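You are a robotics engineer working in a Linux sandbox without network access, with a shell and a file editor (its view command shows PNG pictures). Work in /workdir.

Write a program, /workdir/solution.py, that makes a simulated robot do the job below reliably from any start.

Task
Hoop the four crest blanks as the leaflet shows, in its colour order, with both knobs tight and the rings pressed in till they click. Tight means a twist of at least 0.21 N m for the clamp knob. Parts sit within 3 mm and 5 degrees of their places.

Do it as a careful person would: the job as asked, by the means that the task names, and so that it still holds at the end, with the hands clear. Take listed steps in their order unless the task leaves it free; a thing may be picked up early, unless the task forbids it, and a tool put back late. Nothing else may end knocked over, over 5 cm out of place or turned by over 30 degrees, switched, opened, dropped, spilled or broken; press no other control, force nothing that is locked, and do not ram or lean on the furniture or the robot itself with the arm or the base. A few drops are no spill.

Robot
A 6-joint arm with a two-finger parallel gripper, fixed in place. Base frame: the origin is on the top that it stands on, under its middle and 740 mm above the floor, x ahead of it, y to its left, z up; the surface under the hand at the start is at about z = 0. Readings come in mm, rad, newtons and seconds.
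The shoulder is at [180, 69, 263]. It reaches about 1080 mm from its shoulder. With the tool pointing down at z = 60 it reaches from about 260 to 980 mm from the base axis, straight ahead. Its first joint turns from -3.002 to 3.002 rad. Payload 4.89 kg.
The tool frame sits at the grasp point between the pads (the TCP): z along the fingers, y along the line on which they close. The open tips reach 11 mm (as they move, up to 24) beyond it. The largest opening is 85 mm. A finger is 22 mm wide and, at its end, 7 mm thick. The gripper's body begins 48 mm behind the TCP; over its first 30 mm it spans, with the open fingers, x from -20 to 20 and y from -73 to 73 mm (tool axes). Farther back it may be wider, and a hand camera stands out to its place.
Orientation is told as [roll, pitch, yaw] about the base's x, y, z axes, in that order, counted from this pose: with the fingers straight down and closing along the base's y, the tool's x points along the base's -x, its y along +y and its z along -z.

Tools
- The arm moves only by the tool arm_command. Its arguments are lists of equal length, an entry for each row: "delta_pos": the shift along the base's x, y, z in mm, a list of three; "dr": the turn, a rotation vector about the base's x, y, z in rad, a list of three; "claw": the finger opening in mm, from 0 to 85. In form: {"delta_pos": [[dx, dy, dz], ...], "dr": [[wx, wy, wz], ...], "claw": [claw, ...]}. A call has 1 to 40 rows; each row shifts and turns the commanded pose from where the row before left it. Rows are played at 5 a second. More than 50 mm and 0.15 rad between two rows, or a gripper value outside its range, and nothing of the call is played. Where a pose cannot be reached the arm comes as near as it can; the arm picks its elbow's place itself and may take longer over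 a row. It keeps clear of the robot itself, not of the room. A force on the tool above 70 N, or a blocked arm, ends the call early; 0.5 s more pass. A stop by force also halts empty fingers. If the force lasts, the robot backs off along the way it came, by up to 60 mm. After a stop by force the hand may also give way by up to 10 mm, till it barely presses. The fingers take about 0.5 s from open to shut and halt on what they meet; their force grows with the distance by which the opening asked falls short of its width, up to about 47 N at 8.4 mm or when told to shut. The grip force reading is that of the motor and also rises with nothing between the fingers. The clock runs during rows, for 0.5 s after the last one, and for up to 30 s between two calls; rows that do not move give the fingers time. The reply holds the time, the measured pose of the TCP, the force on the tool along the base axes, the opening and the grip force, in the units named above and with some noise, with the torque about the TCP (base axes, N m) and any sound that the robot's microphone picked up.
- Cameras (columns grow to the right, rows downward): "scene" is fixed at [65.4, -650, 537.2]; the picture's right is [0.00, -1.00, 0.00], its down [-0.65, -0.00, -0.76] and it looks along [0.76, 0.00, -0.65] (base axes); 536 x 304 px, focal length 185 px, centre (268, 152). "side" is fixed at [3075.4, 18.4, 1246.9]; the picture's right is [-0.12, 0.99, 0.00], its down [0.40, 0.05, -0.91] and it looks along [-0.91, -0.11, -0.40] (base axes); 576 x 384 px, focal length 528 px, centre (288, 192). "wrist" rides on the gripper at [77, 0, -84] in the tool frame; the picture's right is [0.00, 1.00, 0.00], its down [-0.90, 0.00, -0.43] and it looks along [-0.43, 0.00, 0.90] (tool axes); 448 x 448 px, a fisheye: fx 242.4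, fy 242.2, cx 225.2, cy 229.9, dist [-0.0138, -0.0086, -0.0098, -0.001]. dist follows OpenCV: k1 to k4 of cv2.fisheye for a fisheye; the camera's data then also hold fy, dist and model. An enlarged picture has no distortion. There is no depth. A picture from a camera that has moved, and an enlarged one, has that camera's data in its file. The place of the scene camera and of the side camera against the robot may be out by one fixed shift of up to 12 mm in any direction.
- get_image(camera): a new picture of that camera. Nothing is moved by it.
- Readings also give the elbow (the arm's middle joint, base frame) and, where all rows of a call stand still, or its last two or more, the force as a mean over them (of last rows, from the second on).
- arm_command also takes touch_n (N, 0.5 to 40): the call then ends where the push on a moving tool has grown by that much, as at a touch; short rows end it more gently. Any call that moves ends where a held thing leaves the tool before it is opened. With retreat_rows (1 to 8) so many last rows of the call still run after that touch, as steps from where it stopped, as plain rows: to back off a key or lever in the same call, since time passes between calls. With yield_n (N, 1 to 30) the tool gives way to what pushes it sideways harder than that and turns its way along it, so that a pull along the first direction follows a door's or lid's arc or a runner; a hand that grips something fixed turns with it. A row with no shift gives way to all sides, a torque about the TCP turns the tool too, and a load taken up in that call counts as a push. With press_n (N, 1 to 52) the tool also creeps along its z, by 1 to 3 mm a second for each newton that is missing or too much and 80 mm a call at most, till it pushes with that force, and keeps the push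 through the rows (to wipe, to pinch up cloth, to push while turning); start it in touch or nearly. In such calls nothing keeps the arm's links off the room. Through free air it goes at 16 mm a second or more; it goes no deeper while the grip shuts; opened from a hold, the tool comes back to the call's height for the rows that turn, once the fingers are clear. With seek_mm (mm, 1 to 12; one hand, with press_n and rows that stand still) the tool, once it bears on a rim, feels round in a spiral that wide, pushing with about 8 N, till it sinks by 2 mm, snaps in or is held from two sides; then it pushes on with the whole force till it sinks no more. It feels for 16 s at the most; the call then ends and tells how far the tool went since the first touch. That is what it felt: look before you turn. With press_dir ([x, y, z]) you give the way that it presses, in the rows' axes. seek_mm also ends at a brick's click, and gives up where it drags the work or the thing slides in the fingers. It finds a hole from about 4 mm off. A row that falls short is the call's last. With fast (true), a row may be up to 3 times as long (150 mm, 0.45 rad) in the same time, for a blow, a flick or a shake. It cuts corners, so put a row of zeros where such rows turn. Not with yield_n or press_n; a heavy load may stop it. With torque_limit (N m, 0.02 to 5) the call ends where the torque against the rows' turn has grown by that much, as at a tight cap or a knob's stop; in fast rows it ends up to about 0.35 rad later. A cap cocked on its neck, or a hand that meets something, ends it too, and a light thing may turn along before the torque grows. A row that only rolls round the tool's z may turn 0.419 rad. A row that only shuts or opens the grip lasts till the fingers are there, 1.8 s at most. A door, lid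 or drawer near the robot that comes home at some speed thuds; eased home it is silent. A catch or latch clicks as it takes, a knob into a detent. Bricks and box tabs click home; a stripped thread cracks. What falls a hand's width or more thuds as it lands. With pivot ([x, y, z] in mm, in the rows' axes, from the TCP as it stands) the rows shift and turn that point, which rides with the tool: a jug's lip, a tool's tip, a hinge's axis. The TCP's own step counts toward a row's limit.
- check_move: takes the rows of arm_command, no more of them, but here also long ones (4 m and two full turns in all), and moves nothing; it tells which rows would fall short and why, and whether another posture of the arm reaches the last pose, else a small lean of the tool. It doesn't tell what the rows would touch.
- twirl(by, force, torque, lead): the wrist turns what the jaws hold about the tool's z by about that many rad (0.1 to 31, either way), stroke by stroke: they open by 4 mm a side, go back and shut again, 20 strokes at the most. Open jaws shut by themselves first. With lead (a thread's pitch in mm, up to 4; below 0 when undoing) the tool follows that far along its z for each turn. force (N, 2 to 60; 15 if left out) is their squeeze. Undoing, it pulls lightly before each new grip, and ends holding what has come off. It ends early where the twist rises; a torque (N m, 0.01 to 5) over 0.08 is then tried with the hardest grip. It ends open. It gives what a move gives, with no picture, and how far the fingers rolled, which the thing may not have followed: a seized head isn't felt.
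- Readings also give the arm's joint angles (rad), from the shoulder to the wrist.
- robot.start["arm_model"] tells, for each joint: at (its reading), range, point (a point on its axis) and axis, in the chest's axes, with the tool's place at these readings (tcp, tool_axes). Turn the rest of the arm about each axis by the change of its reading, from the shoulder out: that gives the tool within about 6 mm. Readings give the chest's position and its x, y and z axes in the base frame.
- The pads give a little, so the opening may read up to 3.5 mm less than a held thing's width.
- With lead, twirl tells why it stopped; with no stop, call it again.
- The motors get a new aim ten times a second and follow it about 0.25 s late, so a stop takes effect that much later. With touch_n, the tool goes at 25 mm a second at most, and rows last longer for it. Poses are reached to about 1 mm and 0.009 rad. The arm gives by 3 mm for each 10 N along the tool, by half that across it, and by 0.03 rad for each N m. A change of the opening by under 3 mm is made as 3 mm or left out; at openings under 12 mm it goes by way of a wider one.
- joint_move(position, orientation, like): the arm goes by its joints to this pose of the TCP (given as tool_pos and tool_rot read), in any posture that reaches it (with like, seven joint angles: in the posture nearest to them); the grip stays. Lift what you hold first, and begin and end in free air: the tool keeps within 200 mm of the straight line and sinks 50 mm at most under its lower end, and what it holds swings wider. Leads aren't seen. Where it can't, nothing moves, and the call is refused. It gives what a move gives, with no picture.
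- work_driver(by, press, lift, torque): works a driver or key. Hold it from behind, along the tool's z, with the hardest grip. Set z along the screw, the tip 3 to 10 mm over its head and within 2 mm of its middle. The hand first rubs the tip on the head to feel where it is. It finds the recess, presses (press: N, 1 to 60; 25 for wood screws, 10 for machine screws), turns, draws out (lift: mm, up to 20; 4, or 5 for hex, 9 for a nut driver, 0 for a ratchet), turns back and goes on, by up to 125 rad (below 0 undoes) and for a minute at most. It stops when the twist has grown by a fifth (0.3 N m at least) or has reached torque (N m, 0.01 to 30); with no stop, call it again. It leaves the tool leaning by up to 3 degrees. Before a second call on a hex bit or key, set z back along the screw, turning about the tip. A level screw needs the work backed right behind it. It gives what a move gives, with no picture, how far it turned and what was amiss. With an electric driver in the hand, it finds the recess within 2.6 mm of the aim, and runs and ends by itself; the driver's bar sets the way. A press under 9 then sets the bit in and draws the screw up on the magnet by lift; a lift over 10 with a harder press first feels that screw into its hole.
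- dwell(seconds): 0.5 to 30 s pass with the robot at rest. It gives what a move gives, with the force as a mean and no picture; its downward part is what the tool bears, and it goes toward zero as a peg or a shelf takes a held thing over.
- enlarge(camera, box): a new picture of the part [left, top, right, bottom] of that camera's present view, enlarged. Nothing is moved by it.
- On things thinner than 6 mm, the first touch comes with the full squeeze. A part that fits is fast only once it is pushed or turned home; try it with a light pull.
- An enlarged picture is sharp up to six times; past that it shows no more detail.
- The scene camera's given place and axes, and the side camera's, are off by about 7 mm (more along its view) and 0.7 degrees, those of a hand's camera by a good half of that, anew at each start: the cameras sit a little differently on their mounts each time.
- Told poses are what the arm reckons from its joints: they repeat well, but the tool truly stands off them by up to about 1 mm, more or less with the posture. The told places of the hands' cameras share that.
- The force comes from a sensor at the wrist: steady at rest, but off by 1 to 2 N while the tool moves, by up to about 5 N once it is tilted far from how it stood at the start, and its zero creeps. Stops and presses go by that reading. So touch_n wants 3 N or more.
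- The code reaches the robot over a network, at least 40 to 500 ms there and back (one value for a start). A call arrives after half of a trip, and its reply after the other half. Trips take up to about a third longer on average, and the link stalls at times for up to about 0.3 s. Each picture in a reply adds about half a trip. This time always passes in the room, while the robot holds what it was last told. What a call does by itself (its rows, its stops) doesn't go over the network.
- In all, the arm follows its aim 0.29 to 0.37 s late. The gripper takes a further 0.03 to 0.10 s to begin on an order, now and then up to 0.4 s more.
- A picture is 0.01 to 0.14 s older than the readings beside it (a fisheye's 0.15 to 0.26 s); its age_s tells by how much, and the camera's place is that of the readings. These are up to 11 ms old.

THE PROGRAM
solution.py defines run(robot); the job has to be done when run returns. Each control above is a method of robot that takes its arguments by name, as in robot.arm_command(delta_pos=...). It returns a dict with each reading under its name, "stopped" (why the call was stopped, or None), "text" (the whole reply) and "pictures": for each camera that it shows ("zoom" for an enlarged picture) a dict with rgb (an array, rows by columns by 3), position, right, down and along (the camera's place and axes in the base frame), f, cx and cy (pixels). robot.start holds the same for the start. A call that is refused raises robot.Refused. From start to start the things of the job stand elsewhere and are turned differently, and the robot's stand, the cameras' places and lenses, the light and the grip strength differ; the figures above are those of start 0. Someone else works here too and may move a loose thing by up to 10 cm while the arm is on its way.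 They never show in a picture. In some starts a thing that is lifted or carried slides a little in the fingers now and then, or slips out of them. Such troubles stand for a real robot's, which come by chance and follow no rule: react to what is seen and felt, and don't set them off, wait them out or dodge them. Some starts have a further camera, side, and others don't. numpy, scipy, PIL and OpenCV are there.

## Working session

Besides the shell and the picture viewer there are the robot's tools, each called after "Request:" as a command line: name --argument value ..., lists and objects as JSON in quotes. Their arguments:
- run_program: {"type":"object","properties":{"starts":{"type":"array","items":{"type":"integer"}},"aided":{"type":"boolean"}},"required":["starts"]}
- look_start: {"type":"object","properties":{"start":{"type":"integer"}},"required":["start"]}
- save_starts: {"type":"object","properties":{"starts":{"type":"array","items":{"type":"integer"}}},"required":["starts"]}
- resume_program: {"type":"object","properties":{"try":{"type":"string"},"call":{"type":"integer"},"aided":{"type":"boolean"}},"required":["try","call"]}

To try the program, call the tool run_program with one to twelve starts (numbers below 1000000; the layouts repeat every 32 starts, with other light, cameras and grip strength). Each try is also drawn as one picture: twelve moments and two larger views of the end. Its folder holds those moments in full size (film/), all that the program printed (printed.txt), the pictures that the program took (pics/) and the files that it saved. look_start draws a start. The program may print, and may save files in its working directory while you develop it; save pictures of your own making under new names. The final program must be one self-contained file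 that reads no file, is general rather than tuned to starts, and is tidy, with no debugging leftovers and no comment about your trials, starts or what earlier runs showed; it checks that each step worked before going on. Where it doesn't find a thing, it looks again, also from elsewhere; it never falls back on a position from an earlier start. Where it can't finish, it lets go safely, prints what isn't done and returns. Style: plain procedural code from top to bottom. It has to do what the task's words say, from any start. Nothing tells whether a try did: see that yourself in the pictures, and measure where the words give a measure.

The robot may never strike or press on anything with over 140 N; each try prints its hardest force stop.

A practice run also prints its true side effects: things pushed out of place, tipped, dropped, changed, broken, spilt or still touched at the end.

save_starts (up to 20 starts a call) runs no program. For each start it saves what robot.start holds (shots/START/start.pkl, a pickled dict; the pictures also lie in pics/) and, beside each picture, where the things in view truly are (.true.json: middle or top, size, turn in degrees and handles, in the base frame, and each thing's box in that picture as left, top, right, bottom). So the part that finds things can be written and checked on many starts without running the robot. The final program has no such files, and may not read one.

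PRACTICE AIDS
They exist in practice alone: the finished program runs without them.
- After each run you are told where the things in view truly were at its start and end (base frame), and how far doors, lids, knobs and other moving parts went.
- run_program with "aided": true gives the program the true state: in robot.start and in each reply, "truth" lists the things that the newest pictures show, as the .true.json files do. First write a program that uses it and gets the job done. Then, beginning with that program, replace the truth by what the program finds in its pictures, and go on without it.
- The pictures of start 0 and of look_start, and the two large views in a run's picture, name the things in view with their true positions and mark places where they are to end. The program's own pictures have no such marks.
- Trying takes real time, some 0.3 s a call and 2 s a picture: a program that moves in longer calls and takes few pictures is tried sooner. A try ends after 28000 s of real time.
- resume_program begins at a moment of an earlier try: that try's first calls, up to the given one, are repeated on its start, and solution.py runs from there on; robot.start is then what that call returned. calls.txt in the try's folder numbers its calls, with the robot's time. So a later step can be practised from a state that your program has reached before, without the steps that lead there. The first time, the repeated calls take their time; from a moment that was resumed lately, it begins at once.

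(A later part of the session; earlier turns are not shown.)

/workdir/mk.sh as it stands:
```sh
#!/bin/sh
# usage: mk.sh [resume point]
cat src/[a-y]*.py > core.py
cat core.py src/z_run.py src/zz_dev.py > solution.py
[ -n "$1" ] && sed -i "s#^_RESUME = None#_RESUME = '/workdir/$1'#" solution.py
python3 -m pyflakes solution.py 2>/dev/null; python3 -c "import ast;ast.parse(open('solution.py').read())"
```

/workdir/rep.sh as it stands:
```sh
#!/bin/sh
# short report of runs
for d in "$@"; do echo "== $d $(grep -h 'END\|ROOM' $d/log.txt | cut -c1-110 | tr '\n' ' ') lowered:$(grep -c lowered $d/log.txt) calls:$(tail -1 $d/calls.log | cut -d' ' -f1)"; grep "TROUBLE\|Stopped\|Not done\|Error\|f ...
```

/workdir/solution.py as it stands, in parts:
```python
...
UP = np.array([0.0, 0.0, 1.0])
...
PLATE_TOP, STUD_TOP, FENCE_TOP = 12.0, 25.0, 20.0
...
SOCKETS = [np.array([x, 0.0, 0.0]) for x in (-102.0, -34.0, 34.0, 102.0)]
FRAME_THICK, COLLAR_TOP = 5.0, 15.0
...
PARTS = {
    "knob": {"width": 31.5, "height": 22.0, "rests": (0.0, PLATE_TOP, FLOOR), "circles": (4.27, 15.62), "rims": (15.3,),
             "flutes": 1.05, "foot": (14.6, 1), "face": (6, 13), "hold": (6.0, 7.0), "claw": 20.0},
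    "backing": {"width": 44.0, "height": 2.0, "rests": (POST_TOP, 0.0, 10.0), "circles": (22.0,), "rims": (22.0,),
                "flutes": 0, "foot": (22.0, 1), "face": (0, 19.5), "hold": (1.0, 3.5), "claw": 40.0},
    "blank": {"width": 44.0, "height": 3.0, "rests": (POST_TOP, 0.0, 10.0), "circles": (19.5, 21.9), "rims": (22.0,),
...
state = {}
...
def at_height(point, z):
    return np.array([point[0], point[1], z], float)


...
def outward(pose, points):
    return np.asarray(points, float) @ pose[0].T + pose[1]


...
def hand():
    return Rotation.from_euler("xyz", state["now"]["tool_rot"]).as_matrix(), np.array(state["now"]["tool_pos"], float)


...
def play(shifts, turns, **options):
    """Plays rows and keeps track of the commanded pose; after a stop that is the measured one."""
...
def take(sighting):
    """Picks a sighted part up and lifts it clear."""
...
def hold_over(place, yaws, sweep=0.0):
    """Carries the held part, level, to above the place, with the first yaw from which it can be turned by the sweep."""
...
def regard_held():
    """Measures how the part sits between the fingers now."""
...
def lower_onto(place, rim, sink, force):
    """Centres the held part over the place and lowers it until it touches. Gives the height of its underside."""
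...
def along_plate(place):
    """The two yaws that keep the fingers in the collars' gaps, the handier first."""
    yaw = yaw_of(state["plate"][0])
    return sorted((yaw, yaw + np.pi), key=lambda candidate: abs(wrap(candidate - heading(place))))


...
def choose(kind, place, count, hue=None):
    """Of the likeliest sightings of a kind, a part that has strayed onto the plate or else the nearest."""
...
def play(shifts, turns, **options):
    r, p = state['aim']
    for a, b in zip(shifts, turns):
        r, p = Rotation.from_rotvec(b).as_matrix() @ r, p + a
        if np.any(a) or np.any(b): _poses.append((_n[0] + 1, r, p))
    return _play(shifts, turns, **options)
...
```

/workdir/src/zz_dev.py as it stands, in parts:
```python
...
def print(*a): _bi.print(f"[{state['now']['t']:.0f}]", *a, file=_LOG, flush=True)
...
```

Request:
run_program --starts '[8,10,12,13,14,15]' --aided true

```text
start 8: the program ran to its end; ended at 907 s after 401 calls; force stops 0; side effects: none; picture: runs/021_start8/film.png
truly, at the start (base frame, mm): crest frame middle [608.0, -181.0, 20.0], turned 5.0 degrees; backing disc middle [250.0, -425.0, 20.0], turned -1.0 degrees; crest blank middle [861.0, -277.0, 21.0], turned -2.0 degrees; backing disc middle [251.0, -350.0, 20.0], turned -1.0 degrees; crest blank middle [856.0, -427.0, 21.0], turned -2.0 degrees; backing disc middle [252.0, -275.0, 20.0], turned -1.0 degrees; crest blank middle [863.0, -202.0, 21.0], turned -2.0 degrees; backing disc middle [253.0, -200.0, 20.0], turned -1.0 degrees; crest blank middle [859.0, -352.0, 21.0], turned -2.0 degrees; clamp knob middle [111.0, -301.0, 11.0], turned -43.0 degrees; clamp knob middle [958.0, -263.0, 11.0], turned -65.0 degrees; hoop ring middle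 [460.0, -388.0, 7.0], turned -95.0 degrees; hoop ring middle [336.0, -446.0, 7.0], turned -90.0 degrees; hoop ring middle [540.0, -355.0, 7.0], turned 34.0 degrees; hoop ring middle [746.0, -398.0, 7.0], turned 55.0 degrees; backing board middle [251.0, -312.0, 10.0], turned -1.0 degrees
truly, at the end (base frame, mm): crest frame middle [549.0, -275.0, 20.0], turned 0.0 degrees; backing disc middle [651.0, -275.0, 18.0], turned 82.0 degrees; crest blank middle [447.0, -276.0, 21.0], turned 27.0 degrees; crest blank middle [515.0, -275.0, 21.0], turned 36.0 degrees; crest blank middle [584.0, -275.0, 21.0], turned 22.0 degrees; crest blank middle [651.0, -276.0, 21.0], turned 33.0 degrees; clamp knob middle [382.0, -263.0, 28.0], turned 26.0 degrees; clamp knob middle [718.0, -263.0, 28.0], turned -56.0 degrees; hoop ring middle [447.0, -275.0, 30.0], turned -37.0 degrees; hoop ring middle [651.0, -275.0, 30.0], turned -17.0 degrees; hoop ring middle [515.0, -275.0, 30.0], turned 100.0 degrees; hoop ring middle [583.0, -275.0, 30.0], turned 95.0 degrees; frame rest middle [608.0, -181.0, 6.0], turned 5.0 degrees; blank board middle [860.0, -315.0, 10.0], turned -2.0 degrees; hooping leaflet middle [656.0, 21.0, 133.0], turned -2.0 degrees; backing board middle [251.0, -312.0, 10.0], turned -1.0 degrees

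start 10: the program ran to its end; ended at 1197 s after 530 calls; force stops 0; side effects: none; picture: runs/021_start10/film.png
truly, at the start (base frame, mm): crest frame middle [584.0, -88.0, 16.0], turned 178.0 degrees; backing disc middle [302.0, -276.0, 20.0], turned -1.0 degrees; crest blank middle [857.0, -195.0, 21.0], turned 12.0 degrees; backing disc middle [303.0, -201.0, 20.0], turned -1.0 degrees; crest blank middle [889.0, -341.0, 21.0], turned 12.0 degrees; backing disc middle [304.0, -126.0, 20.0], turned -1.0 degrees; crest blank middle [841.0, -121.0, 21.0], turned 12.0 degrees; backing disc middle [305.0, -51.0, 20.0], turned -1.0 degrees; crest blank middle [873.0, -268.0, 21.0], turned 12.0 degrees; clamp knob middle [245.0, -350.0, 11.0], turned 13.0 degrees; clamp knob middle [523.0, -417.0, 11.0], turned -131.0 degrees; hoop ring middle [470.0, -328.0, 7.0], turned -17.0 degrees; hoop ring middle [751.0, -314.0, 7.0], turned -57.0 degrees; hoop ring middle [749.0, -398.0, 7.0], turned 2.0 degrees; hoop ring middle [617.0, -317.0, 7.0], turned 5.0 degrees; frame rest middle [524.0, -122.0, 6.0], turned -1.0 degrees
truly, at the end (base frame, mm): crest frame middle [551.0, -225.0, 20.0], turned 0.0 degrees; crest blank middle [449.0, -226.0, 21.0], turned 38.0 degrees; crest blank middle [517.0, -225.0, 21.0], turned 43.0 degrees; crest blank middle [585.0, -224.0, 21.0], turned 32.0 degrees; backing disc middle [653.0, -224.0, 18.0], turned 16.0 degrees; crest blank middle [653.0, -225.0, 21.0], turned 41.0 degrees; clamp knob middle [382.0, -213.0, 28.0], turned 68.0 degrees; clamp knob middle [718.0, -213.0, 28.0], turned -83.0 degrees; hoop ring middle [449.0, -225.0, 30.0], turned 35.0 degrees; hoop ring middle [585.0, -225.0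, 30.0], turned -23.0 degrees; hoop ring middle [653.0, -225.0, 30.0], turned 42.0 degrees; hoop ring middle [517.0, -225.0, 30.0], turned 47.0 degrees; frame rest middle [524.0, -122.0, 6.0], turned -1.0 degrees; blank board middle [865.0, -231.0, 10.0], turned 12.0 degrees; hooping leaflet middle [643.0, 84.0, 133.0], turned -5.0 degrees; backing board middle [304.0, -164.0, 10.0], turned -1.0 degrees

start 12: the program ran to its end; ended at 937 s after 413 calls; force stops 0; side effects: none; picture: runs/021_start12/film.png
truly, at the start (base frame, mm): crest frame middle [202.0, -549.0, 20.0], turned -95.0 degrees; backing disc middle [335.0, -872.0, 20.0], turned 96.0 degrees; crest blank middle [278.0, -268.0, 21.0], turned 91.0 degrees; backing disc middle [260.0, -880.0, 20.0], turned 96.0 degrees; crest blank middle [428.0, -266.0, 21.0], turned 91.0 degrees; backing disc middle [186.0, -887.0, 20.0], turned 96.0 degrees; crest blank middle [203.0, -270.0, 21.0], turned 91.0 degrees; backing disc middle [111.0, -895.0, 20.0], turned 96.0 degrees; crest blank middle [353.0, -267.0, 21.0], turned 91.0 degrees; clamp knob middle [444.0, -654.0, 11.0], turned 179.0 degrees; clamp knob middle [275.0, -154.0, 11.0], turned -7.0 degrees; hoop ring middle [464.0, -870.0, 7.0], turned 77.0 degrees; hoop ring middle [412.0, -554.0, 7.0], turned 175.0 degrees; hoop ring middle [486.0, -745.0, 7.0], turned -64.0 degrees; hoop ring middle [479.0, -388.0, 7.0], turned -132.0 degrees; blank board middle [315.0, -268.0, 10.0], turned 91.0 degrees
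truly, at the end (base frame, mm): crest frame middle [326.0, -551.0, 20.0], turned 90.0 degrees; backing disc middle [326.0, -653.0, 18.0], turned 86.0 degrees; crest blank middle [326.0, -652.0, 21.0], turned 75.0 degrees; backing disc middle [327.0, -585.0, 18.0], turned 91.0 degrees; crest blank middle [325.0, -585.0, 21.0], turned 53.0 degrees; backing disc middle [327.0, -517.0, 18.0], turned 97.0 degrees; crest blank middle [325.0, -517.0, 21.0], turned 88.0 degrees; backing disc middle [326.0, -449.0, 18.0], turned 101.0 degrees; crest blank middle [326.0, -449.0, 21.0], turned 63.0 degrees; clamp knob middle [313.0, -718.0, 28.0], turned -167.0 degrees; clamp knob middle [313.0, -382.0, 28.0], turned -11.0 degrees; hoop ring middle [326.0, -449.0, 30.0], turned 59.0 degrees; hoop ring middle [326.0, -653.0, 30.0], turned 120.0 degrees; hoop ring middle [326.0, -585.0, 30.0], turned -84.0 degrees; hoop ring middle [326.0, -517.0, 30.0], turned -166.0 degrees; frame rest middle [228.0, -556.0, 6.0], turned 90.0 degrees

start 13: the program ran to its end; ended at 898 s after 402 calls; force stops 0; side effects: none; picture: runs/021_start13/film.png
truly, at the start (base frame, mm): crest frame middle [281.0, -466.0, 17.0], turned 87.0 degrees; backing disc middle [529.0, -765.0, 20.0], turned 87.0 degrees; crest blank middle [344.0, -173.0, 21.0], turned 99.0 degrees; backing disc middle [455.0, -761.0, 20.0], turned 87.0 degrees; crest blank middle [492.0, -151.0, 21.0], turned 99.0 degrees; backing disc middle [380.0, -756.0, 20.0], turned 87.0 degrees; crest blank middle [270.0, -184.0, 21.0], turned 99.0 degrees; backing disc middle [305.0, -752.0, 20.0], turned 87.0 degrees; crest blank middle [418.0, -162.0, 21.0], turned 99.0 degrees; clamp knob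 middle [309.0, -861.0, 11.0], turned 126.0 degrees; clamp knob middle [559.0, -307.0, 11.0], turned -170.0 degrees; hoop ring middle [448.0, -582.0, 7.0], turned 102.0 degrees; hoop ring middle [502.0, -381.0, 7.0], turned -37.0 degrees; hoop ring middle [542.0, -533.0, 7.0], turned 61.0 degrees; hoop ring middle [461.0, -297.0, 7.0], turned -84.0 degrees; blank board middle [381.0, -168.0, 10.0], turned 99.0 degrees
truly, at the end (base frame, mm): crest frame middle [375.0, -500.0, 20.0], turned 90.0 degrees; backing disc middle [374.0, -398.0, 18.0], turned 64.0 degrees; crest blank middle [375.0, -602.0, 21.0], turned 63.0 degrees; backing disc middle [375.0, -466.0, 18.0], turned 66.0 degrees; crest blank middle [375.0, -534.0, 21.0], turned 45.0 degrees; backing disc middle [375.0, -601.0, 18.0], turned 73.0 degrees; crest blank middle [374.0, -466.0, 21.0], turned 79.0 degrees; backing disc middle [375.0, -534.0, 18.0], turned 80.0 degrees; crest blank middle [374.0, -398.0, 21.0], turned 53.0 degrees; clamp knob middle [363.0, -668.0, 28.0], turned 149.0 degrees; clamp knob middle [363.0, -332.0, 28.0], turned -180.0 degrees; hoop ring middle [375.0, -602.0, 30.0], turned 19.0 degrees; hoop ring middle [375.0, -466.0, 30.0], turned -73.0 degrees; hoop ring middle [375.0, -534.0, 30.0], turned 30.0 degrees; hoop ring middle [375.0, -398.0, 30.0], turned -140.0 degrees; frame rest middle [272.0, -532.0, 6.0], turned 85.0 degrees

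start 14: the program ran to its end; ended at 943 s after 392 calls; force stops 0; side effects: none; picture: runs/021_start14/film.png
truly, at the start (base frame, mm): crest frame middle [556.0, 257.0, 20.0], turned -143.0 degrees; backing disc middle [494.0, -128.0, 20.0], turned 58.0 degrees; crest blank middle [750.0, 484.0, 21.0], turned 41.0 degrees; backing disc middle [431.0, -88.0, 20.0], turned 58.0 degrees; crest blank middle [850.0, 372.0, 21.0], turned 41.0 degrees; backing disc middle [368.0, -48.0, 20.0], turned 58.0 degrees; crest blank middle [701.0, 540.0, 21.0], turned 41.0 degrees; backing disc middle [304.0, -8.0, 20.0], turned 58.0 degrees; crest blank middle [800.0, 428.0, 21.0], turned 41.0 degrees; clamp knob middle [656.0, 44.0, 11.0], turned 138.0 degrees; clamp knob middle [952.0, 409.0, 11.0], turned -122.0 degrees; hoop ring middle [580.0, 11.0, 7.0], turned -63.0 degrees; hoop ring middle [750.0, 1.0, 7.0], turned -7.0 degrees; hoop ring middle [721.0, 115.0, 7.0], turned -122.0 degrees; hoop ring middle [760.0, 199.0, 7.0], turned -140.0 degrees; backing board middle [399.0, -68.0, 10.0], turned 58.0 degrees
truly, at the end (base frame, mm): crest frame middle [619.0, 160.0, 20.0], turned 45.0 degrees; crest blank middle [548.0, 87.0, 21.0], turned 61.0 degrees; crest blank middle [596.0, 136.0, 21.0], turned 71.0 degrees; crest blank middle [643.0, 184.0, 21.0], turned 55.0 degrees; backing disc middle [691.0, 233.0, 18.0], turned 128.0 degrees; crest blank middle [691.0, 232.0, 21.0], turned 67.0 degrees; clamp knob middle [491.0, 49.0, 28.0], turned 154.0 degrees; clamp knob middle [729.0, 287.0, 28.0], turned -103.0 degrees; hoop ring middle [547.0, 88.0, 30.0], turned 13.0 degrees; hoop ring middle [691.0, 232.0, 30.0], turned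 49.0 degrees; hoop ring middle [595.0, 136.0, 30.0], turned -76.0 degrees; hoop ring middle [643.0, 184.0, 30.0], turned -57.0 degrees; frame rest middle [539.0, 223.0, 6.0], turned 38.0 degrees; blank board middle [775.0, 456.0, 10.0], turned 41.0 degrees; hooping leaflet middle [332.0, 349.0, 133.0], turned 39.0 degrees

start 15: the program ran to its end; ended at 1005 s after 407 calls; force stops 0; side effects: none; picture: runs/021_start15/film.png
truly, at the start (base frame, mm): crest frame middle [614.0, -140.0, 20.0], turned -2.0 degrees; backing disc middle [182.0, -342.0, 20.0], turned -24.0 degrees; crest blank middle [882.0, -166.0, 21.0], turned 17.0 degrees; backing disc middle [212.0, -274.0, 20.0], turned -24.0 degrees; crest blank middle [927.0, -309.0, 21.0], turned 17.0 degrees; backing disc middle [243.0, -206.0, 20.0], turned -24.0 degrees; crest blank middle [860.0, -94.0, 21.0], turned 17.0 degrees; backing disc middle [274.0, -137.0, 20.0], turned -24.0 degrees; crest blank middle [904.0, -237.0, 21.0], turned 17.0 degrees; clamp knob middle [507.0, -43.0, 11.0], turned 147.0 degrees; clamp knob middle [673.0, -365.0, 11.0], turned 158.0 degrees; hoop ring middle [319.0, -42.0, 7.0], turned 120.0 degrees; hoop ring middle [573.0, -324.0, 7.0], turned 51.0 degrees; hoop ring middle [397.0, -325.0, 7.0], turned 0.0 degrees; hoop ring middle [750.0, -408.0, 7.0], turned 4.0 degrees; hooping leaflet middle [478.0, 131.0, 133.0], turned -1.0 degrees
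truly, at the end (base frame, mm): crest frame middle [550.0, -225.0, 20.0], turned 0.0 degrees; backing disc middle [652.0, -224.0, 18.0], turned 67.0 degrees; crest blank middle [448.0, -225.0, 21.0], turned 38.0 degrees; backing disc middle [584.0, -225.0, 18.0], turned 61.0 degrees; crest blank middle [516.0, -224.0, 21.0], turned 45.0 degrees; backing disc middle [516.0, -224.0, 18.0], turned 52.0 degrees; crest blank middle [584.0, -225.0, 21.0], turned 33.0 degrees; crest blank middle [652.0, -225.0, 21.0], turned 42.0 degrees; clamp knob middle [382.0, -213.0, 28.0], turned 136.0 degrees; clamp knob middle [718.0, -213.0, 28.0], turned -175.0 degrees; hoop ring middle [652.0, -225.0, 30.0], turned 161.0 degrees; hoop ring middle [516.0, -225.0, 30.0], turned 96.0 degrees; hoop ring middle [448.0, -225.0, 30.0], turned 60.0 degrees; hoop ring middle [584.0, -225.0, 30.0], turned 44.0 degrees; frame rest middle [614.0, -140.0, 6.0], turned -2.0 degrees; blank board middle [893.0, -202.0, 10.0], turned 17.0 degrees
```

```bash
cd /workdir && ./rep.sh runs/021_start*
```

```text
== runs/021_start10 [1197] END [1197] ROOM [(393, 52), (392, 62), (395, 66), (43, 68), (390, 70), (317, 73)]  lowered:28 calls:530
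[92] TROUBLE mount_frame () stopped in row 7: the held thing left the tool; the commanded pose is now the measured one
[782] TROUBLE lay_disc ('backing', 3) the backing does not go into its socket
[829]   found near backing [ 451.14 -230.57   10.43] 0.05
[829]   found near backing [306.48 -51.62  22.83] 0.02
== runs/021_start12 [937] END [937] ROOM [(271, 42), (270, 52), (209, 52), (273, 56), (268, 61), (208, 61)]  lowered:17 calls:413
== runs/021_start13 [898] END [898] ROOM [(35, 22), (34, 33), (37, 37), (155, 56), (38, 61), (61, 63)]  lowered:17 calls:402
== runs/021_start14 [943] END [943] ROOM [(86, 45), (85, 47), (83, 49), (88, 49), (21, 51), (173, 51)]  lowered:15 calls:392
== runs/021_start15 [1005] END [1005] ROOM [(55, 39), (386, 41), (54, 49), (57, 50), (385, 51), (52, 61)]  lowered:17 calls:407
== runs/021_start8 [907] END [907] ROOM [(96, 73), (95, 77), (260, 77), (93, 82), (98, 83), (259, 87)]  lowered:16 calls:401
```

View /workdir/runs/021_start10/film.png

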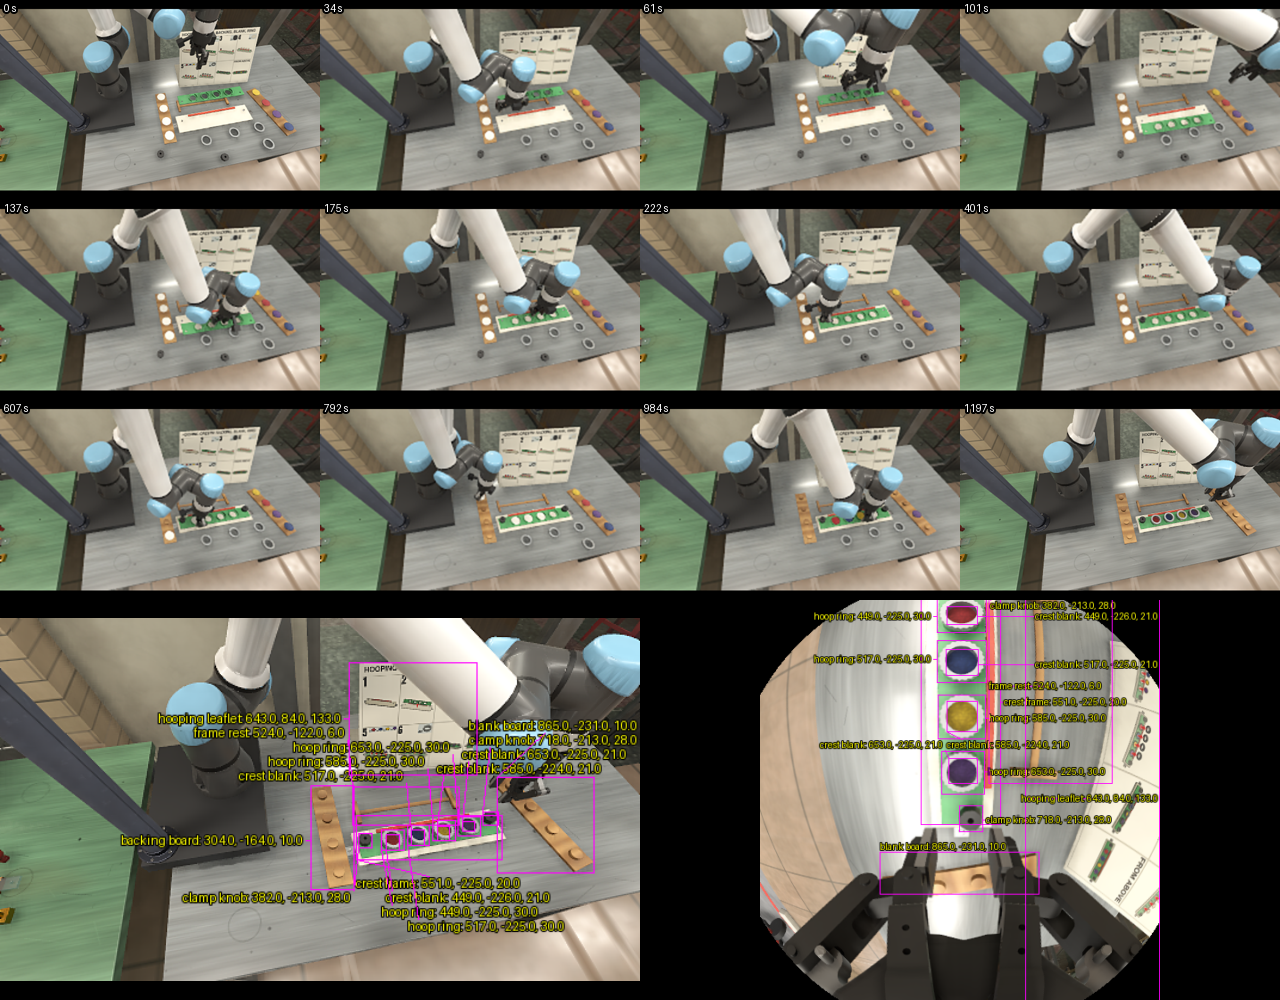

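```bash
cd /workdir && awk '/STEP backing 4/,/STEP blank 1/' runs/021_start10/log.txt | cut -c1-200; grep "socket " runs/021_start10/log.txt | head -4; grep calibrate runs/021_start10/log.txt
```

```text
[691] STEP backing 4 233
[696]   measure backing score 0.88 share 1.00 contrast 0.84 [305.5  -50.91  20.69] [-0.02 -0.01  0.  ]
[696]   take backing [305.42 -50.83  21.  ] swing 0.0 lean [-0.   0.2  0. ]
[710]   measure backing score 0.71 share 0.81 contrast 0.79 [ 652.89 -223.82   50.97] [-0.01 -0.02  0.  ]
[710]   in hand: moved [ 0.24 -0.39 -0.59] axis [-0.02 -0.01 -0.01] TRUTH backing disc [-0.84 -0.57  0.24] tilt 0
[714]   settled: off [0.3  0.05]
[715]   tilted: off [ 0.13 -0.09]
[717]   lowered: off [ 0.23 -0.29] underside 26.11
[719]   measure backing score 0.75 share 0.81 contrast 0.79 [ 654.16 -223.51   50.54] [-0.01 -0.02 -0.  ]
[719]   in hand: moved [ 0.59  0.01 -0.46] axis [-0.02 -0.01 -0.  ] TRUTH backing disc [-0.63 -0.48 -0.24] tilt 0
[723]   settled: off [-0.54 -0.34]
[724]   tilted: off [-0.27  0.1 ]
[726]   lowered: off [ 0.47 -0.  ] underside 26.12
[728]   measure backing score 0.75 share 0.85 contrast 0.79 [ 653.18 -224.19   51.08] [-0.01 -0.03 -0.  ]
[728]   in hand: moved [0.5  0.07 0.08] axis [-0.02 -0.01 -0.  ] TRUTH backing disc [-0.83 -0.74  0.75] tilt 1
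[730]   settled: off [-0.47 -0.01]
[732]   tilted: off [ 0.41 -0.02]
[734]   lowered: off [ 0.51 -0.22] underside 26.56
[736]   measure backing score 0.76 share 0.83 contrast 0.79 [ 652.62 -223.65   50.64] [-0.01 -0.03  0.  ]
[736]   in hand: moved [-0.22  0.18 -0.15] axis [-0.03 -0.01 -0.01] TRUTH backing disc [-0.9  -0.18  0.09] tilt 1
[738]   settled: off [-0.41 -0.03]
[740]   tilted: off [0.53 0.02]
[742]   lowered: off [0.83 0.02] underside 26.44
[744]   measure backing score 0.70 share 0.80 contrast 0.79 [ 652.67 -223.66   50.36] [-0.01 -0.02 -0.  ]
[744]   in hand: moved [ 0.02 -0.04  0.15] axis [-0.02 -0.01 -0.01] TRUTH backing disc [-0.76 -0.39  0.64] tilt 1
[747]   settled: off [0.18 0.07]
[749]   tilted: off [0.1  0.11]
[751]   lowered: off [0.2  0.21] underside 26.17
[753]   measure backing score 0.71 share 0.83 contrast 0.78 [ 653.75 -224.57   50.04] [-0.01 -0.03 -0.  ]
[753]   in hand: moved [ 0.14  0.01 -0.22] axis [-0.02 -0.01 -0.01] TRUTH backing disc [-0.79 -0.41  0.58] tilt 1
[755]   settled: off [-0.13  0.5 ]
[756]   tilted: off [ 0.65 -0.36]
[759]   lowered: off [ 0.55 -0.26] underside 25.67
[761]   measure backing score 0.69 share 0.83 contrast 0.79 [ 653.29 -224.54   50.35] [-0.01 -0.03  0.  ]
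[761]   in hand: moved [-0.26  0.07 -0.47] axis [-0.03 -0.01 -0.01] TRUTH backing disc [-1.65 -0.4  -0.09] tilt 1
[763]   settled: off [-0.07  0.03]
[764]   tilted: off [-0.17 -0.07]
[767]   lowered: off [ 0.33 -0.17] underside 26.22
[768]   measure backing score 0.69 share 0.81 contrast 0.78 [ 653.34 -224.69   50.32] [-0.01 -0.04 -0.  ]
[768]   in hand: moved [ 0.36 -0.15  0.17] axis [-0.03 -0.01 -0.01] TRUTH backing disc [-1.09 -0.46  0.58] tilt 1
[770]   settled: off [-0.53 -0.21]
[772]   tilted: off [-0.18 -0.01]
[774]   lowered: off [ 0.02 -0.01] underside 27.05
[776]   measure backing score 0.69 share 0.83 contrast 0.79 [ 653.55 -224.58   50.54] [-0.01 -0.03 -0.  ]
[776]   in hand: moved [-0.27  0.08  0.07] axis [-0.03 -0.01 -0.01] TRUTH backing disc [-1.87 -0.35  0.22] tilt 1
[778]   settled: off [0.14 0.61]
[780]   tilted: off [-0.04  0.02]
[782]   lowered: off [ 0.16 -0.28] underside 27.09
[782] TROUBLE lay_disc ('backing', 3) the backing does not go into its socket
[817] stock knob [ 383. -213.   39.]0.66 [ 718. -213.   39.]0.66
[817] stock backing [ 518. -225.   21.]0.84 [ 449. -225.   21.]0.82 [ 586. -225.   21.]0.82 [306. -52.  21.]0.75 [ 616. -313.   12.]0.45 [ 469. -325.   12.]0.45 [ 751. -396.   12.]0.43 [ 749. -313.   
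[817] stock blank [ 889. -341.   22.]0.82 [ 873. -268.   22.]0.79 [ 858. -195.   22.]0.73 [ 842. -121.   22.]0.69
[817] stock ring [ 752. -313.   15.]0.81 [ 618. -317.   15.]0.78 [ 471. -327.   15.]0.77 [ 751. -398.   15.]0.75 [ 892. -342.   15.]0.36 [ 518. -226.   27.]0.31 [304. -47.  15.]0.27 [ 383. -211.   27.
[817] stock frame [ 551.65 -224.59   12.  ]
[829]   measure backing score 0.25 share 0.20 contrast 0.31 [ 421.66 -142.38   36.76] [-0.57  0.05 -0.  ]
[829]   measure backing score 0.20 share 0.22 contrast 0.25 [132.96 -16.83  38.72] [0.07 0.2  0.  ]
[829]   measure backing score 0.19 share 0.23 contrast 0.19 [419.49  42.33  32.18] [ 0.57 -0.2  -0.  ]
[829]   measure backing score 0.32 share 0.28 contrast 0.34 [ 331.19 -128.58   48.52] [ 0.42 -0.07 -0.  ]
[829]   measure backing score 0.37 share 0.37 contrast 0.31 [ 292.   -124.55    0.25] [ 0.3  -0.01 -0.  ]
[829]   measure backing score 0.36 share 0.25 contrast 0.35 [ 328.41 -192.4    42.72] [ 0.25 -0.2  -0.  ]
[829]   measure backing score 0.35 share 0.30 contrast 0.34 [ 282.16 -215.56  -17.31] [0.25 0.19 0.  ]
[829]   measure backing score 0.56 share 0.39 contrast 0.54 [ 377.04 -218.02   16.2 ] [-0.28 -0.33  0.  ]
[829]   measure backing score 0.35 share 0.29 contrast 0.31 [ 365.92 -118.37   34.82] [-0.1  -0.09  0.  ]
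[829]   measure backing score 0.35 share 0.23 contrast 0.30 [ 363.41 -136.59   21.11] [-0.12 -0.08 -0.  ]
[829]   measure backing score 0.68 share 0.56 contrast 0.64 [ 451.14 -230.57   10.43] [-0.05  0.01 -0.  ]
[829]   found near backing [ 451.14 -230.57   10.43] 0.05
[829]   measure backing score 0.78 share 0.77 contrast 0.70 [306.48 -51.62  22.83] [ 0.01  0.02 -0.  ]
[829]   found near backing [306.48 -51.62  22.83] 0.02
[847]   measure backing score 0.86 share 1.00 contrast 0.85 [305.13 -50.79  20.73] [-0.01 -0.01  0.  ]
[847]   take backing [305.04 -50.76  21.  ] swing 0.45 lean [0.  0.2 0. ]
[861]   measure backing score 0.74 share 0.85 contrast 0.78 [ 654.22 -223.59   51.06] [ 0.02 -0.03 -0.  ]
[861]   in hand: moved [0.01 0.43 0.06] axis [-0.03 -0.03 -0.01] TRUTH backing disc [-1.37  0.02  0.74] tilt 1
[863]   settled: off [0.51 0.28]
[864]   tilted: off [ 0.18 -0.6 ]
[867]   lowered: off [-0.32 -0.5 ] underside 26.45
[868]   measure backing score 0.74 share 0.82 contrast 0.78 [ 653.69 -223.91   49.77] [ 0.02 -0.04  0.  ]
[868]   in hand: moved [ 0.23  0.24 -0.11] axis [-0.03 -0.03 -0.01] TRUTH backing disc [-0.5   0.13 -0.02] tilt 2
[870]   settled: off [0.19 0.14]
[872]   tilted: off [0.09 0.12]
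[876]   lowered: off [0.09 0.34] underside 20.64
[886]   height 19.179002116969173
[888] STEP blank 1 346
[564]   socket [ 0.88 -0.1  12.  ] share 0.83
[566]   socket [ 0.97  0.09 12.  ] share 0.83
[568]   socket [ 1.04  0.21 12.  ] share 0.87
[570]   socket [ 0.91  0.29 12.  ] share 0.85
[34] calibrate 0.9966666666666667 [-0.72  1.82 -2.5   2.44 -3.16 -1.16  1.1  -3.67  0.63] 0.0860085782089186
```

```bash
cd /workdir && ls runs/021_start10 | head -40; sed -n 245,262p runs/021_start10/calls.log | cut -c1-330; sed -n 250,253p runs/021_start10/calls.txt | cut -c1-300
```

```text
calls.log
calls.txt
dump.pkl
film
film.png
log.txt
pics
point_0.pkl
point_122.pkl
point_155.pkl
point_163.pkl
point_191.pkl
point_212.pkl
point_233.pkl
point_346.pkl
point_366.pkl
point_37.pkl
point_387.pkl
point_408.pkl
point_428.pkl
point_454.pkl
point_479.pkl
point_504.pkl
point_89.pkl
printed.txt
solution.py
245 enlarge {'camera': 'wrist', 'box': [147, 205, 305, 363]} 
246 712.1 arm_c  [0.0, 0.4, -18.0] 40.0 > [652.8, -224.2, 51.3] [-0.003, 0.201, -0.005] F [0.11, 1.42, -0.3] Tz 0.05 w 43.5 17.5 
247 713.5 arm_c  [1.0, 0.0, 0.0] 40.0 > [653.9, -224.3, 50.5] [-0.003, 0.201, -0.005] F [-0.22, 1.09, 0.01] Tz 0.05 w 43.5 17.5 
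248 715.0 arm_c  [0.0, 0.0, 0.0] 40.0 > [654.0, -224.5, 51.3] [0.0, 0.215, -0.004] F [0.23, 0.59, -0.94] Tz 0.03 w 43.5 17.6 
249 717.3 arm_c {'touch_n': 3} [0.0, 0.0, -15.0] 40.0 > [654.1, -224.7, 45.8] [0.0, 0.215, -0.004] F [0.1, 0.0, 0.3] Tz 0.02 w 43.5 17.9 stopped in row 8: the force on the tool changed by as much as was asked; the commanded pose now lies on the ro
250 check_move {} every row is in reach
251 719.1 arm_c  [-0.5, 0.3, 22.9] 40.0 > [653.6, -223.6, 68.8] [-0.003, 0.199, 0.003] F [0.28, 1.09, -0.9] Tz 0.01 w 43.5 17.8 
252 enlarge {'camera': 'wrist', 'box': [146, 205, 304, 362]} 
253 721.1 arm_c  [0.1, -0.0, -17.7] 40.0 > [653.6, -223.7, 51.3] [-0.003, 0.197, 0.003] F [0.17, 0.74, -0.42] Tz 0.04 w 43.5 17.7 
254 722.6 arm_c  [0.0, -1.0, 0.0] 40.0 > [653.1, -224.7, 51.2] [-0.003, 0.199, 0.003] F [0.16, 0.7, -0.21] Tz 0.02 w 43.5 17.6 
255 724.0 arm_c  [0.0, 0.0, 0.0] 40.0 > [652.9, -224.6, 51.1] [0.014, 0.175, 0.007] F [0.71, 0.47, 0.12] Tz 0.02 w 43.5 18.0 
256 726.4 arm_c {'touch_n': 3} [0.0, 0.0, -15.0] 40.0 > [653.6, -224.7, 46.1] [0.014, 0.173, 0.007] F [1.9, 0.5, -0.5] Tz -0.02 w 43.5 17.7 stopped in row 8: the force on the tool changed by as much as was asked; the commanded pose now lies on the ro
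257 check_move {} every row is in reach
258 728.2 arm_c  [-0.4, 0.3, 22.6] 40.0 > [652.2, -224.4, 69.1] [0.0, 0.197, -0.004] F [0.07, 1.52, -0.57] Tz 0.03 w 43.5 17.6 
259 enlarge {'camera': 'wrist', 'box': [147, 205, 304, 363]} 
260 730.3 arm_c  [-1.0, -0.1, -17.6] 40.0 > [651.7, -224.5, 51.3] [0.0, 0.197, -0.004] F [-0.09, 0.01, -0.26] Tz 0.0 w 43.5 17.6 
261 731.7 arm_c  [0.0, 0.0, 0.0] 40.0 > [652.2, -224.6, 51.0] [0.005, 0.178, -0.002] F [0.26, 0.81, -0.32] Tz 0.01 w 43.5 18.0 
262 734.1 arm_c {'touch_n': 3} [0.0, 0.0, -15.0] 40.0 > [652.3, -224.8, 46.6] [0.005, 0.178, -0.002] F [0.2, 0.7, 0.6] Tz 0.03 w 43.5 17.8 stopped in row 8: the force on the tool changed by as much as was asked; the commanded pose now lies on the ro
250 717.6 s check_move
251 719.1 s arm_command
252 719.4 s enlarge
253 721.1 s arm_command
```

```bash
cd /workdir && cat > t20.py <<'E'
import re,sys,glob,collections,numpy as np
# tries per insertion and the offsets that worked / failed
R=collections.defaultdict(list)
for d in sys.argv[1:]:
    step=None
    rows=collections.OrderedDict()
    for l in open(d+'/log.txt'):
        m=re.search(r'STEP (\w+ ?\d?)',l)
        if m: step=m.group(1)
        m=re.search(r'lowered: off \[(.*)\] underside ([\d.]+)',l)
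        if m: rows.setdefault(step,[]).append((*map(float,m.group(1).split()),float(m.group(2))))
    print(d[5:],' '.join(f"{k[:2]}{k[-1]}:{len(v)}" for k,v in rows.items() if len(v)>1))
    for k,v in rows.items(): R[k.split()[0]].append(len(v))
for k,v in R.items(): print(k,np.bincount(v))
E
python3 t20.py runs/019_start* runs/020_start* runs/021_start*
```

```text
019_start2 kn2:2
019_start3 
019_start4 ba1:2 ba3:6
019_start9 kn1:2
020_start32 ba1:6 bl1:2
020_start33 kn2:2
020_start37 ba3:2
020_start38 
020_start39 bl1:2
020_start41 
021_start10 ba1:2 ba4:11
021_start12 kn1:2
021_start13 ba3:2
021_start14 
021_start15 ba3:3
021_start8 bl3:2
knob [ 0 28  4]
backing [ 0 52  4  1  0  0  2  0  0  0  0  1]
blank [ 0 57  3]
ring [ 0 60]
```

```bash
cd /workdir && cat > ex6.py <<'E'

def lay_disc(kind, index):
    place, rim = state["sockets"][index], PLATE_TOP + COLLAR_TOP
    print("socket", place)
    take(choose(kind, place, len(SOCKETS) - len(state["placed"][kind])))
    for off in ((2.2, 0.5, 0), (-1.2, 0.5, 0), (0.6, 2.4, 0), (0.6, -1.6, 0), (2.4, 2.2, 0), (-1.5, -1.5, 0)):
        print("OFF", off)
        hold_over(place, along_plate(place))
        regard_held()
        if lower_onto(place + np.array(off), rim, 11, 3) < rim - 1.7:
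            continue
        for k in (0, -1, -1, 2):
            r = play([UP * k, 0 * UP, 0 * UP, 0 * UP], np.zeros((4, 3)))
            print("   push", k, r["tool_pos"], r["ft_force"], r.get("mean force"), r["ft_torque"])
        r = play(np.zeros((2, 3)), np.zeros((2, 3)), press_n=5, press_dir=[0, 0, -1], seek_mm=4)
        under = outward(hand(), outward(state["held"]["pose"], -UP * PARTS[kind]["height"]))
        print("   seek", under - at_height(place, 0), r["ft_force"], r["stopped"], [l for l in r["text"].split("\n") if "seek" in l or "touch" in l or "hardest" in l])
    hold_over(place, along_plate(place))
    regard_held()
    raise ValueError("end of experiment")
E
./mk.sh runs/021_start10/point_233.pkl && cat ex6.py >> solution.py
```

```text
(no output)
```

Request:
resume_program --try "021_start10" --call 233 --aided true

```text
start 10: the program ran to its end; ended at 888 s after 87 calls; force stops 0; side effects: none; picture: runs/022_start10/film.png
truly, at the start (base frame, mm): crest frame middle [584.0, -88.0, 16.0], turned 178.0 degrees; backing disc middle [302.0, -276.0, 20.0], turned -1.0 degrees; crest blank middle [857.0, -195.0, 21.0], turned 12.0 degrees; backing disc middle [303.0, -201.0, 20.0], turned -1.0 degrees; crest blank middle [889.0, -341.0, 21.0], turned 12.0 degrees; backing disc middle [304.0, -126.0, 20.0], turned -1.0 degrees; crest blank middle [841.0, -121.0, 21.0], turned 12.0 degrees; backing disc middle [305.0, -51.0, 20.0], turned -1.0 degrees; crest blank middle [873.0, -268.0, 21.0], turned 12.0 degrees; clamp knob middle [245.0, -350.0, 11.0], turned 13.0 degrees; clamp knob middle [523.0, -417.0, 11.0], turned -131.0 degrees; hoop ring middle [470.0, -328.0, 7.0], turned -17.0 degrees; hoop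 ring middle [751.0, -314.0, 7.0], turned -57.0 degrees; hoop ring middle [749.0, -398.0, 7.0], turned 2.0 degrees; hoop ring middle [617.0, -317.0, 7.0], turned 5.0 degrees; frame rest middle [524.0, -122.0, 6.0], turned -1.0 degrees
truly, at the end (base frame, mm): crest frame middle [550.0, -226.0, 20.0], turned 0.0 degrees; backing disc middle [516.0, -226.0, 18.0], turned 69.0 degrees; crest blank middle [857.0, -195.0, 21.0], turned 12.0 degrees; backing disc middle [447.0, -226.0, 18.0], turned 64.0 degrees; crest blank middle [889.0, -341.0, 21.0], turned 12.0 degrees; backing disc middle [584.0, -226.0, 18.0], turned 56.0 degrees; crest blank middle [841.0, -121.0, 21.0], turned 12.0 degrees; backing disc middle [305.0, -51.0, 20.0], turned 0.0 degrees; crest blank middle [873.0, -268.0, 21.0], turned 12.0 degrees; clamp knob middle [382.0, -213.0, 28.0], turned 69.0 degrees; clamp knob middle [718.0, -213.0, 28.0], turned -69.0 degrees; hoop ring middle [470.0, -328.0, 7.0], turned -17.0 degrees; hoop ring middle [751.0, -313.0, 7.0], turned -57.0 degrees; hoop ring middle [749.0, -398.0, 7.0], turned 2.0 degrees; hoop ring middle [617.0, -317.0, 7.0], turned 6.0 degrees; backing board middle [304.0, -164.0, 10.0], turned -1.0 degrees
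```

```bash
cd /workdir && grep -v "settled\|tilted:" runs/022_start10/log.txt | cut -c1-330
```

```text
[0] STEP finding the plate and reading the leaflet 0
[691] RESUMED backing 4
[691] socket [ 653.63 -224.27   17.  ]
[696]   measure backing score 0.88 share 0.97 contrast 0.84 [305.47 -50.97  20.62] [-0.02 -0.01  0.  ]
[696]   take backing [305.37 -50.87  21.  ] swing 0.0 lean [-0.   0.2  0. ]
[705] OFF (2.2, 0.5, 0)
[710]   measure backing score 0.69 share 0.84 contrast 0.78 [ 653.63 -223.75   50.78] [-0.02 -0.03 -0.  ]
[710]   in hand: moved [ 1.   -0.04 -0.74] axis [-0.03 -0.   -0.01] TRUTH backing disc [ 0.15 -0.29  0.33] tilt 0
[717]   lowered: off [ 0.2  -0.14] underside 26.71
[719]    push 0 [655.6, -224.7, 46.2] [-0.4, 0.7, 0.0] [-0.42, 0.97, 0.02] [-0.1, -0.07, 0.03]
[720]    push -1 [655.5, -224.6, 46.2] [-1.6, 1.6, 2.4] [-1.4, 1.51, 2.62] [-0.16, -0.11, 0.02]
[722]    push -1 [655.5, -224.6, 45.9] [-2.2, 1.7, 4.4] [-2.17, 1.94, 4.6] [-0.14, -0.1, 0.01]
[724]    push 2 [655.6, -224.6, 45.9] [-0.3, 0.9, 0.4] [-0.44, 1.0, 0.42] [-0.12, -0.06, 0.03]
[741]    seek [ 0.41 -0.46 21.8 ] [-0.9, -2.3, 5.8] None ['the tool went since the first touch: [-2.1, -0.9, -4.5]']
[741] OFF (-1.2, 0.5, 0)
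[744]   measure backing score 0.61 share 0.97 contrast 0.80 [ 652.36 -224.35   51.42] [-0.23 -0.25  0.  ]
[744]   in hand: moved [-0.68 -0.23  0.5 ] axis [-0.31 -0.   -0.12] TRUTH backing disc [-2.12 -0.89  0.8 ] tilt 17
[752]   lowered: off [-0.   -0.46] underside 25.2
[752] OFF (0.6, 2.4, 0)
[754]   measure backing score 0.66 share 0.98 contrast 0.82 [ 654.06 -223.83   53.43] [ 0.01 -0.02  0.  ]
[754]   in hand: moved [-0.08  0.22 -0.01] axis [-0.01 -0.01 -0.  ] TRUTH backing disc [-1.28  0.04 -0.06] tilt 3
[760]   lowered: off [-0.02 -0.05] underside 27.25
[761]    push 0 [660.3, -222.2, 45.1] [-0.5, 1.9, -1.2] [-0.58, 2.05, -1.15] [-0.22, 0.02, 0.14]
[763]    push -1 [660.4, -222.2, 44.9] [-0.8, 1.9, 1.4] [-0.93, 2.09, 1.21] [-0.22, 0.02, 0.14]
[765]    push -1 [660.8, -221.9, 44.3] [-1.2, 2.4, 3.2] [-1.42, 2.33, 3.0] [-0.26, -0.01, 0.16]
[766]    push 2 [660.8, -222.1, 45.1] [-0.6, 1.5, -0.8] [-0.57, 1.49, -0.77] [-0.18, -0.02, 0.12]
[777]    seek [-1.65 -0.8  24.09] [-0.5, 0.7, -0.2] stopped in row 2: it sank and bears again, or is held from two sides; the commanded pose is now the measured one ['the tool went since the first touch: [-2.7, -3.0, -2.1]']
[777] OFF (0.6, -1.6, 0)
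[778]   measure backing score 0.67 share 1.00 contrast 0.84 [ 653.65 -224.33   53.57] [ 0.02 -0.15 -0.  ]
[778]   in hand: moved [-0.53 -0.41  0.79] axis [-0.08 -0.11 -0.06] TRUTH backing disc [-1.31 -0.09  0.83] tilt 3
[784]   lowered: off [0.12 0.36] underside 27.7
[786]    push 0 [661.5, -225.4, 44.1] [0.1, 1.4, -0.2] [-0.12, 1.43, -0.33] [-0.16, 0.03, 0.12]
[788]    push -1 [661.6, -225.5, 44.0] [-0.7, 1.7, 2.2] [-0.87, 1.59, 2.29] [-0.15, 0.0, 0.13]
[789]    push -1 [661.7, -225.6, 43.2] [-1.5, 1.7, 3.5] [-1.67, 1.71, 3.78] [-0.13, -0.01, 0.15]
[791]    push 2 [661.9, -225.6, 44.3] [-1.1, 2.0, -0.4] [-0.82, 1.69, -0.3] [-0.22, -0.11, 0.17]
[808]    seek [-2.18  0.02 25.6 ] [9.9, -2.2, 1.7] None ['the tool went since the first touch: [-3.3, 1.6, -1.1]']
[808] OFF (2.4, 2.2, 0)
[812]   measure backing score 0.75 share 1.00 contrast 0.82 [ 654.61 -225.11   55.03] [ 0.04 -0.09 -0.  ]
[812]   in hand: moved [0.5  0.   0.79] axis [-0.03  0.02 -0.02] TRUTH backing disc [-1.37 -0.01  0.61] tilt 5
[819]   lowered: off [-0.29 -0.49] underside 26.71
[821]    push 0 [661.9, -222.5, 43.3] [-0.6, 1.3, -1.1] [-0.47, 1.14, -0.98] [-0.26, -0.01, 0.18]
[822]    push -1 [662.0, -222.3, 43.3] [-1.6, -1.0, 1.9] [-1.75, -0.71, 1.85] [-0.18, 0.06, 0.19]
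[824]    push -1 [662.0, -222.6, 43.1] [-2.9, -1.0, 4.9] [-2.7, -0.11, 4.71] [-0.15, 0.01, 0.14]
[826]    push 2 [662.0, -222.5, 43.2] [-1.4, -1.0, -0.3] [-1.49, -1.15, -0.01] [-0.26, 0.0, 0.18]
[834]    seek [-0.22 -3.01 24.98] [0.4, 1.4, -0.7] stopped in row 2: it sank and bears again, or is held from two sides; the commanded pose is now the measured one ['the tool went since the first touch: [-2.6, -5.0, -1.5]']
[834] OFF (-1.5, -1.5, 0)
[837]   measure backing score 0.76 share 0.95 contrast 0.82 [ 653.22 -224.06   54.42] [ 0.04 -0.1  -0.  ]
[837]   in hand: moved [-0.46  0.2   0.41] axis [-0.03  0.02 -0.02] TRUTH backing disc [-1.78  0.14  0.15] tilt 5
[844]   lowered: off [-0.05 -0.16] underside 25.73
[846]    push 0 [659.5, -226.3, 41.1] [-0.6, 1.7, -1.3] [-0.64, 1.93, -1.2] [-0.21, 0.11, 0.17]
[848]    push -1 [659.6, -226.3, 41.0] [-1.3, 2.2, 1.4] [-1.17, 2.39, 1.05] [-0.25, 0.1, 0.15]
[849]    push -1 [659.6, -226.2, 41.0] [-1.9, 2.7, 4.0] [-1.81, 2.76, 3.67] [-0.3, 0.16, 0.14]
[851]    push 2 [659.6, -226.3, 41.1] [-0.9, 1.9, -1.1] [-0.74, 1.78, -0.91] [-0.25, 0.1, 0.19]
[869]    seek [-0.03 -2.   25.72] [4.6, 5.2, 0.9] None ['the tool went since the first touch: [1.5, 0.1, 0.1]']
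[870]   measure backing score 0.74 share 0.97 contrast 0.81 [ 651.77 -224.8    53.74] [ 0.03 -0.04 -0.  ]
[870]   in hand: moved [-0.02  0.05 -0.37] axis [-0.    0.04  0.  ] TRUTH backing disc [-1.41 -0.24  0.13] tilt 4
[870] Traceback (most recent call last):
  File "solution.py", line 1391, in run
    persist(*steps[0][1:])
    ~~~~~~~^^^^^^^^^^^^^^^
  File "solution.py", line 1364, in persist
    step(*arguments)
    ~~~~^^^^^^^^^^^^
  File "solution.py", line 1484, in lay_disc
    raise ValueError("end of experiment")
ValueError: end of experiment

[870] Stopped: end of experiment
[870] Not done: backing 4, blank 1, blank 2, blank 3, blank 4, ring 1, ring 2, ring 3, ring 4
[888] END
[888] ROOM [(316, 75), (239, 76), (238, 84), (241, 89), (315, 89), (236, 91)]
```

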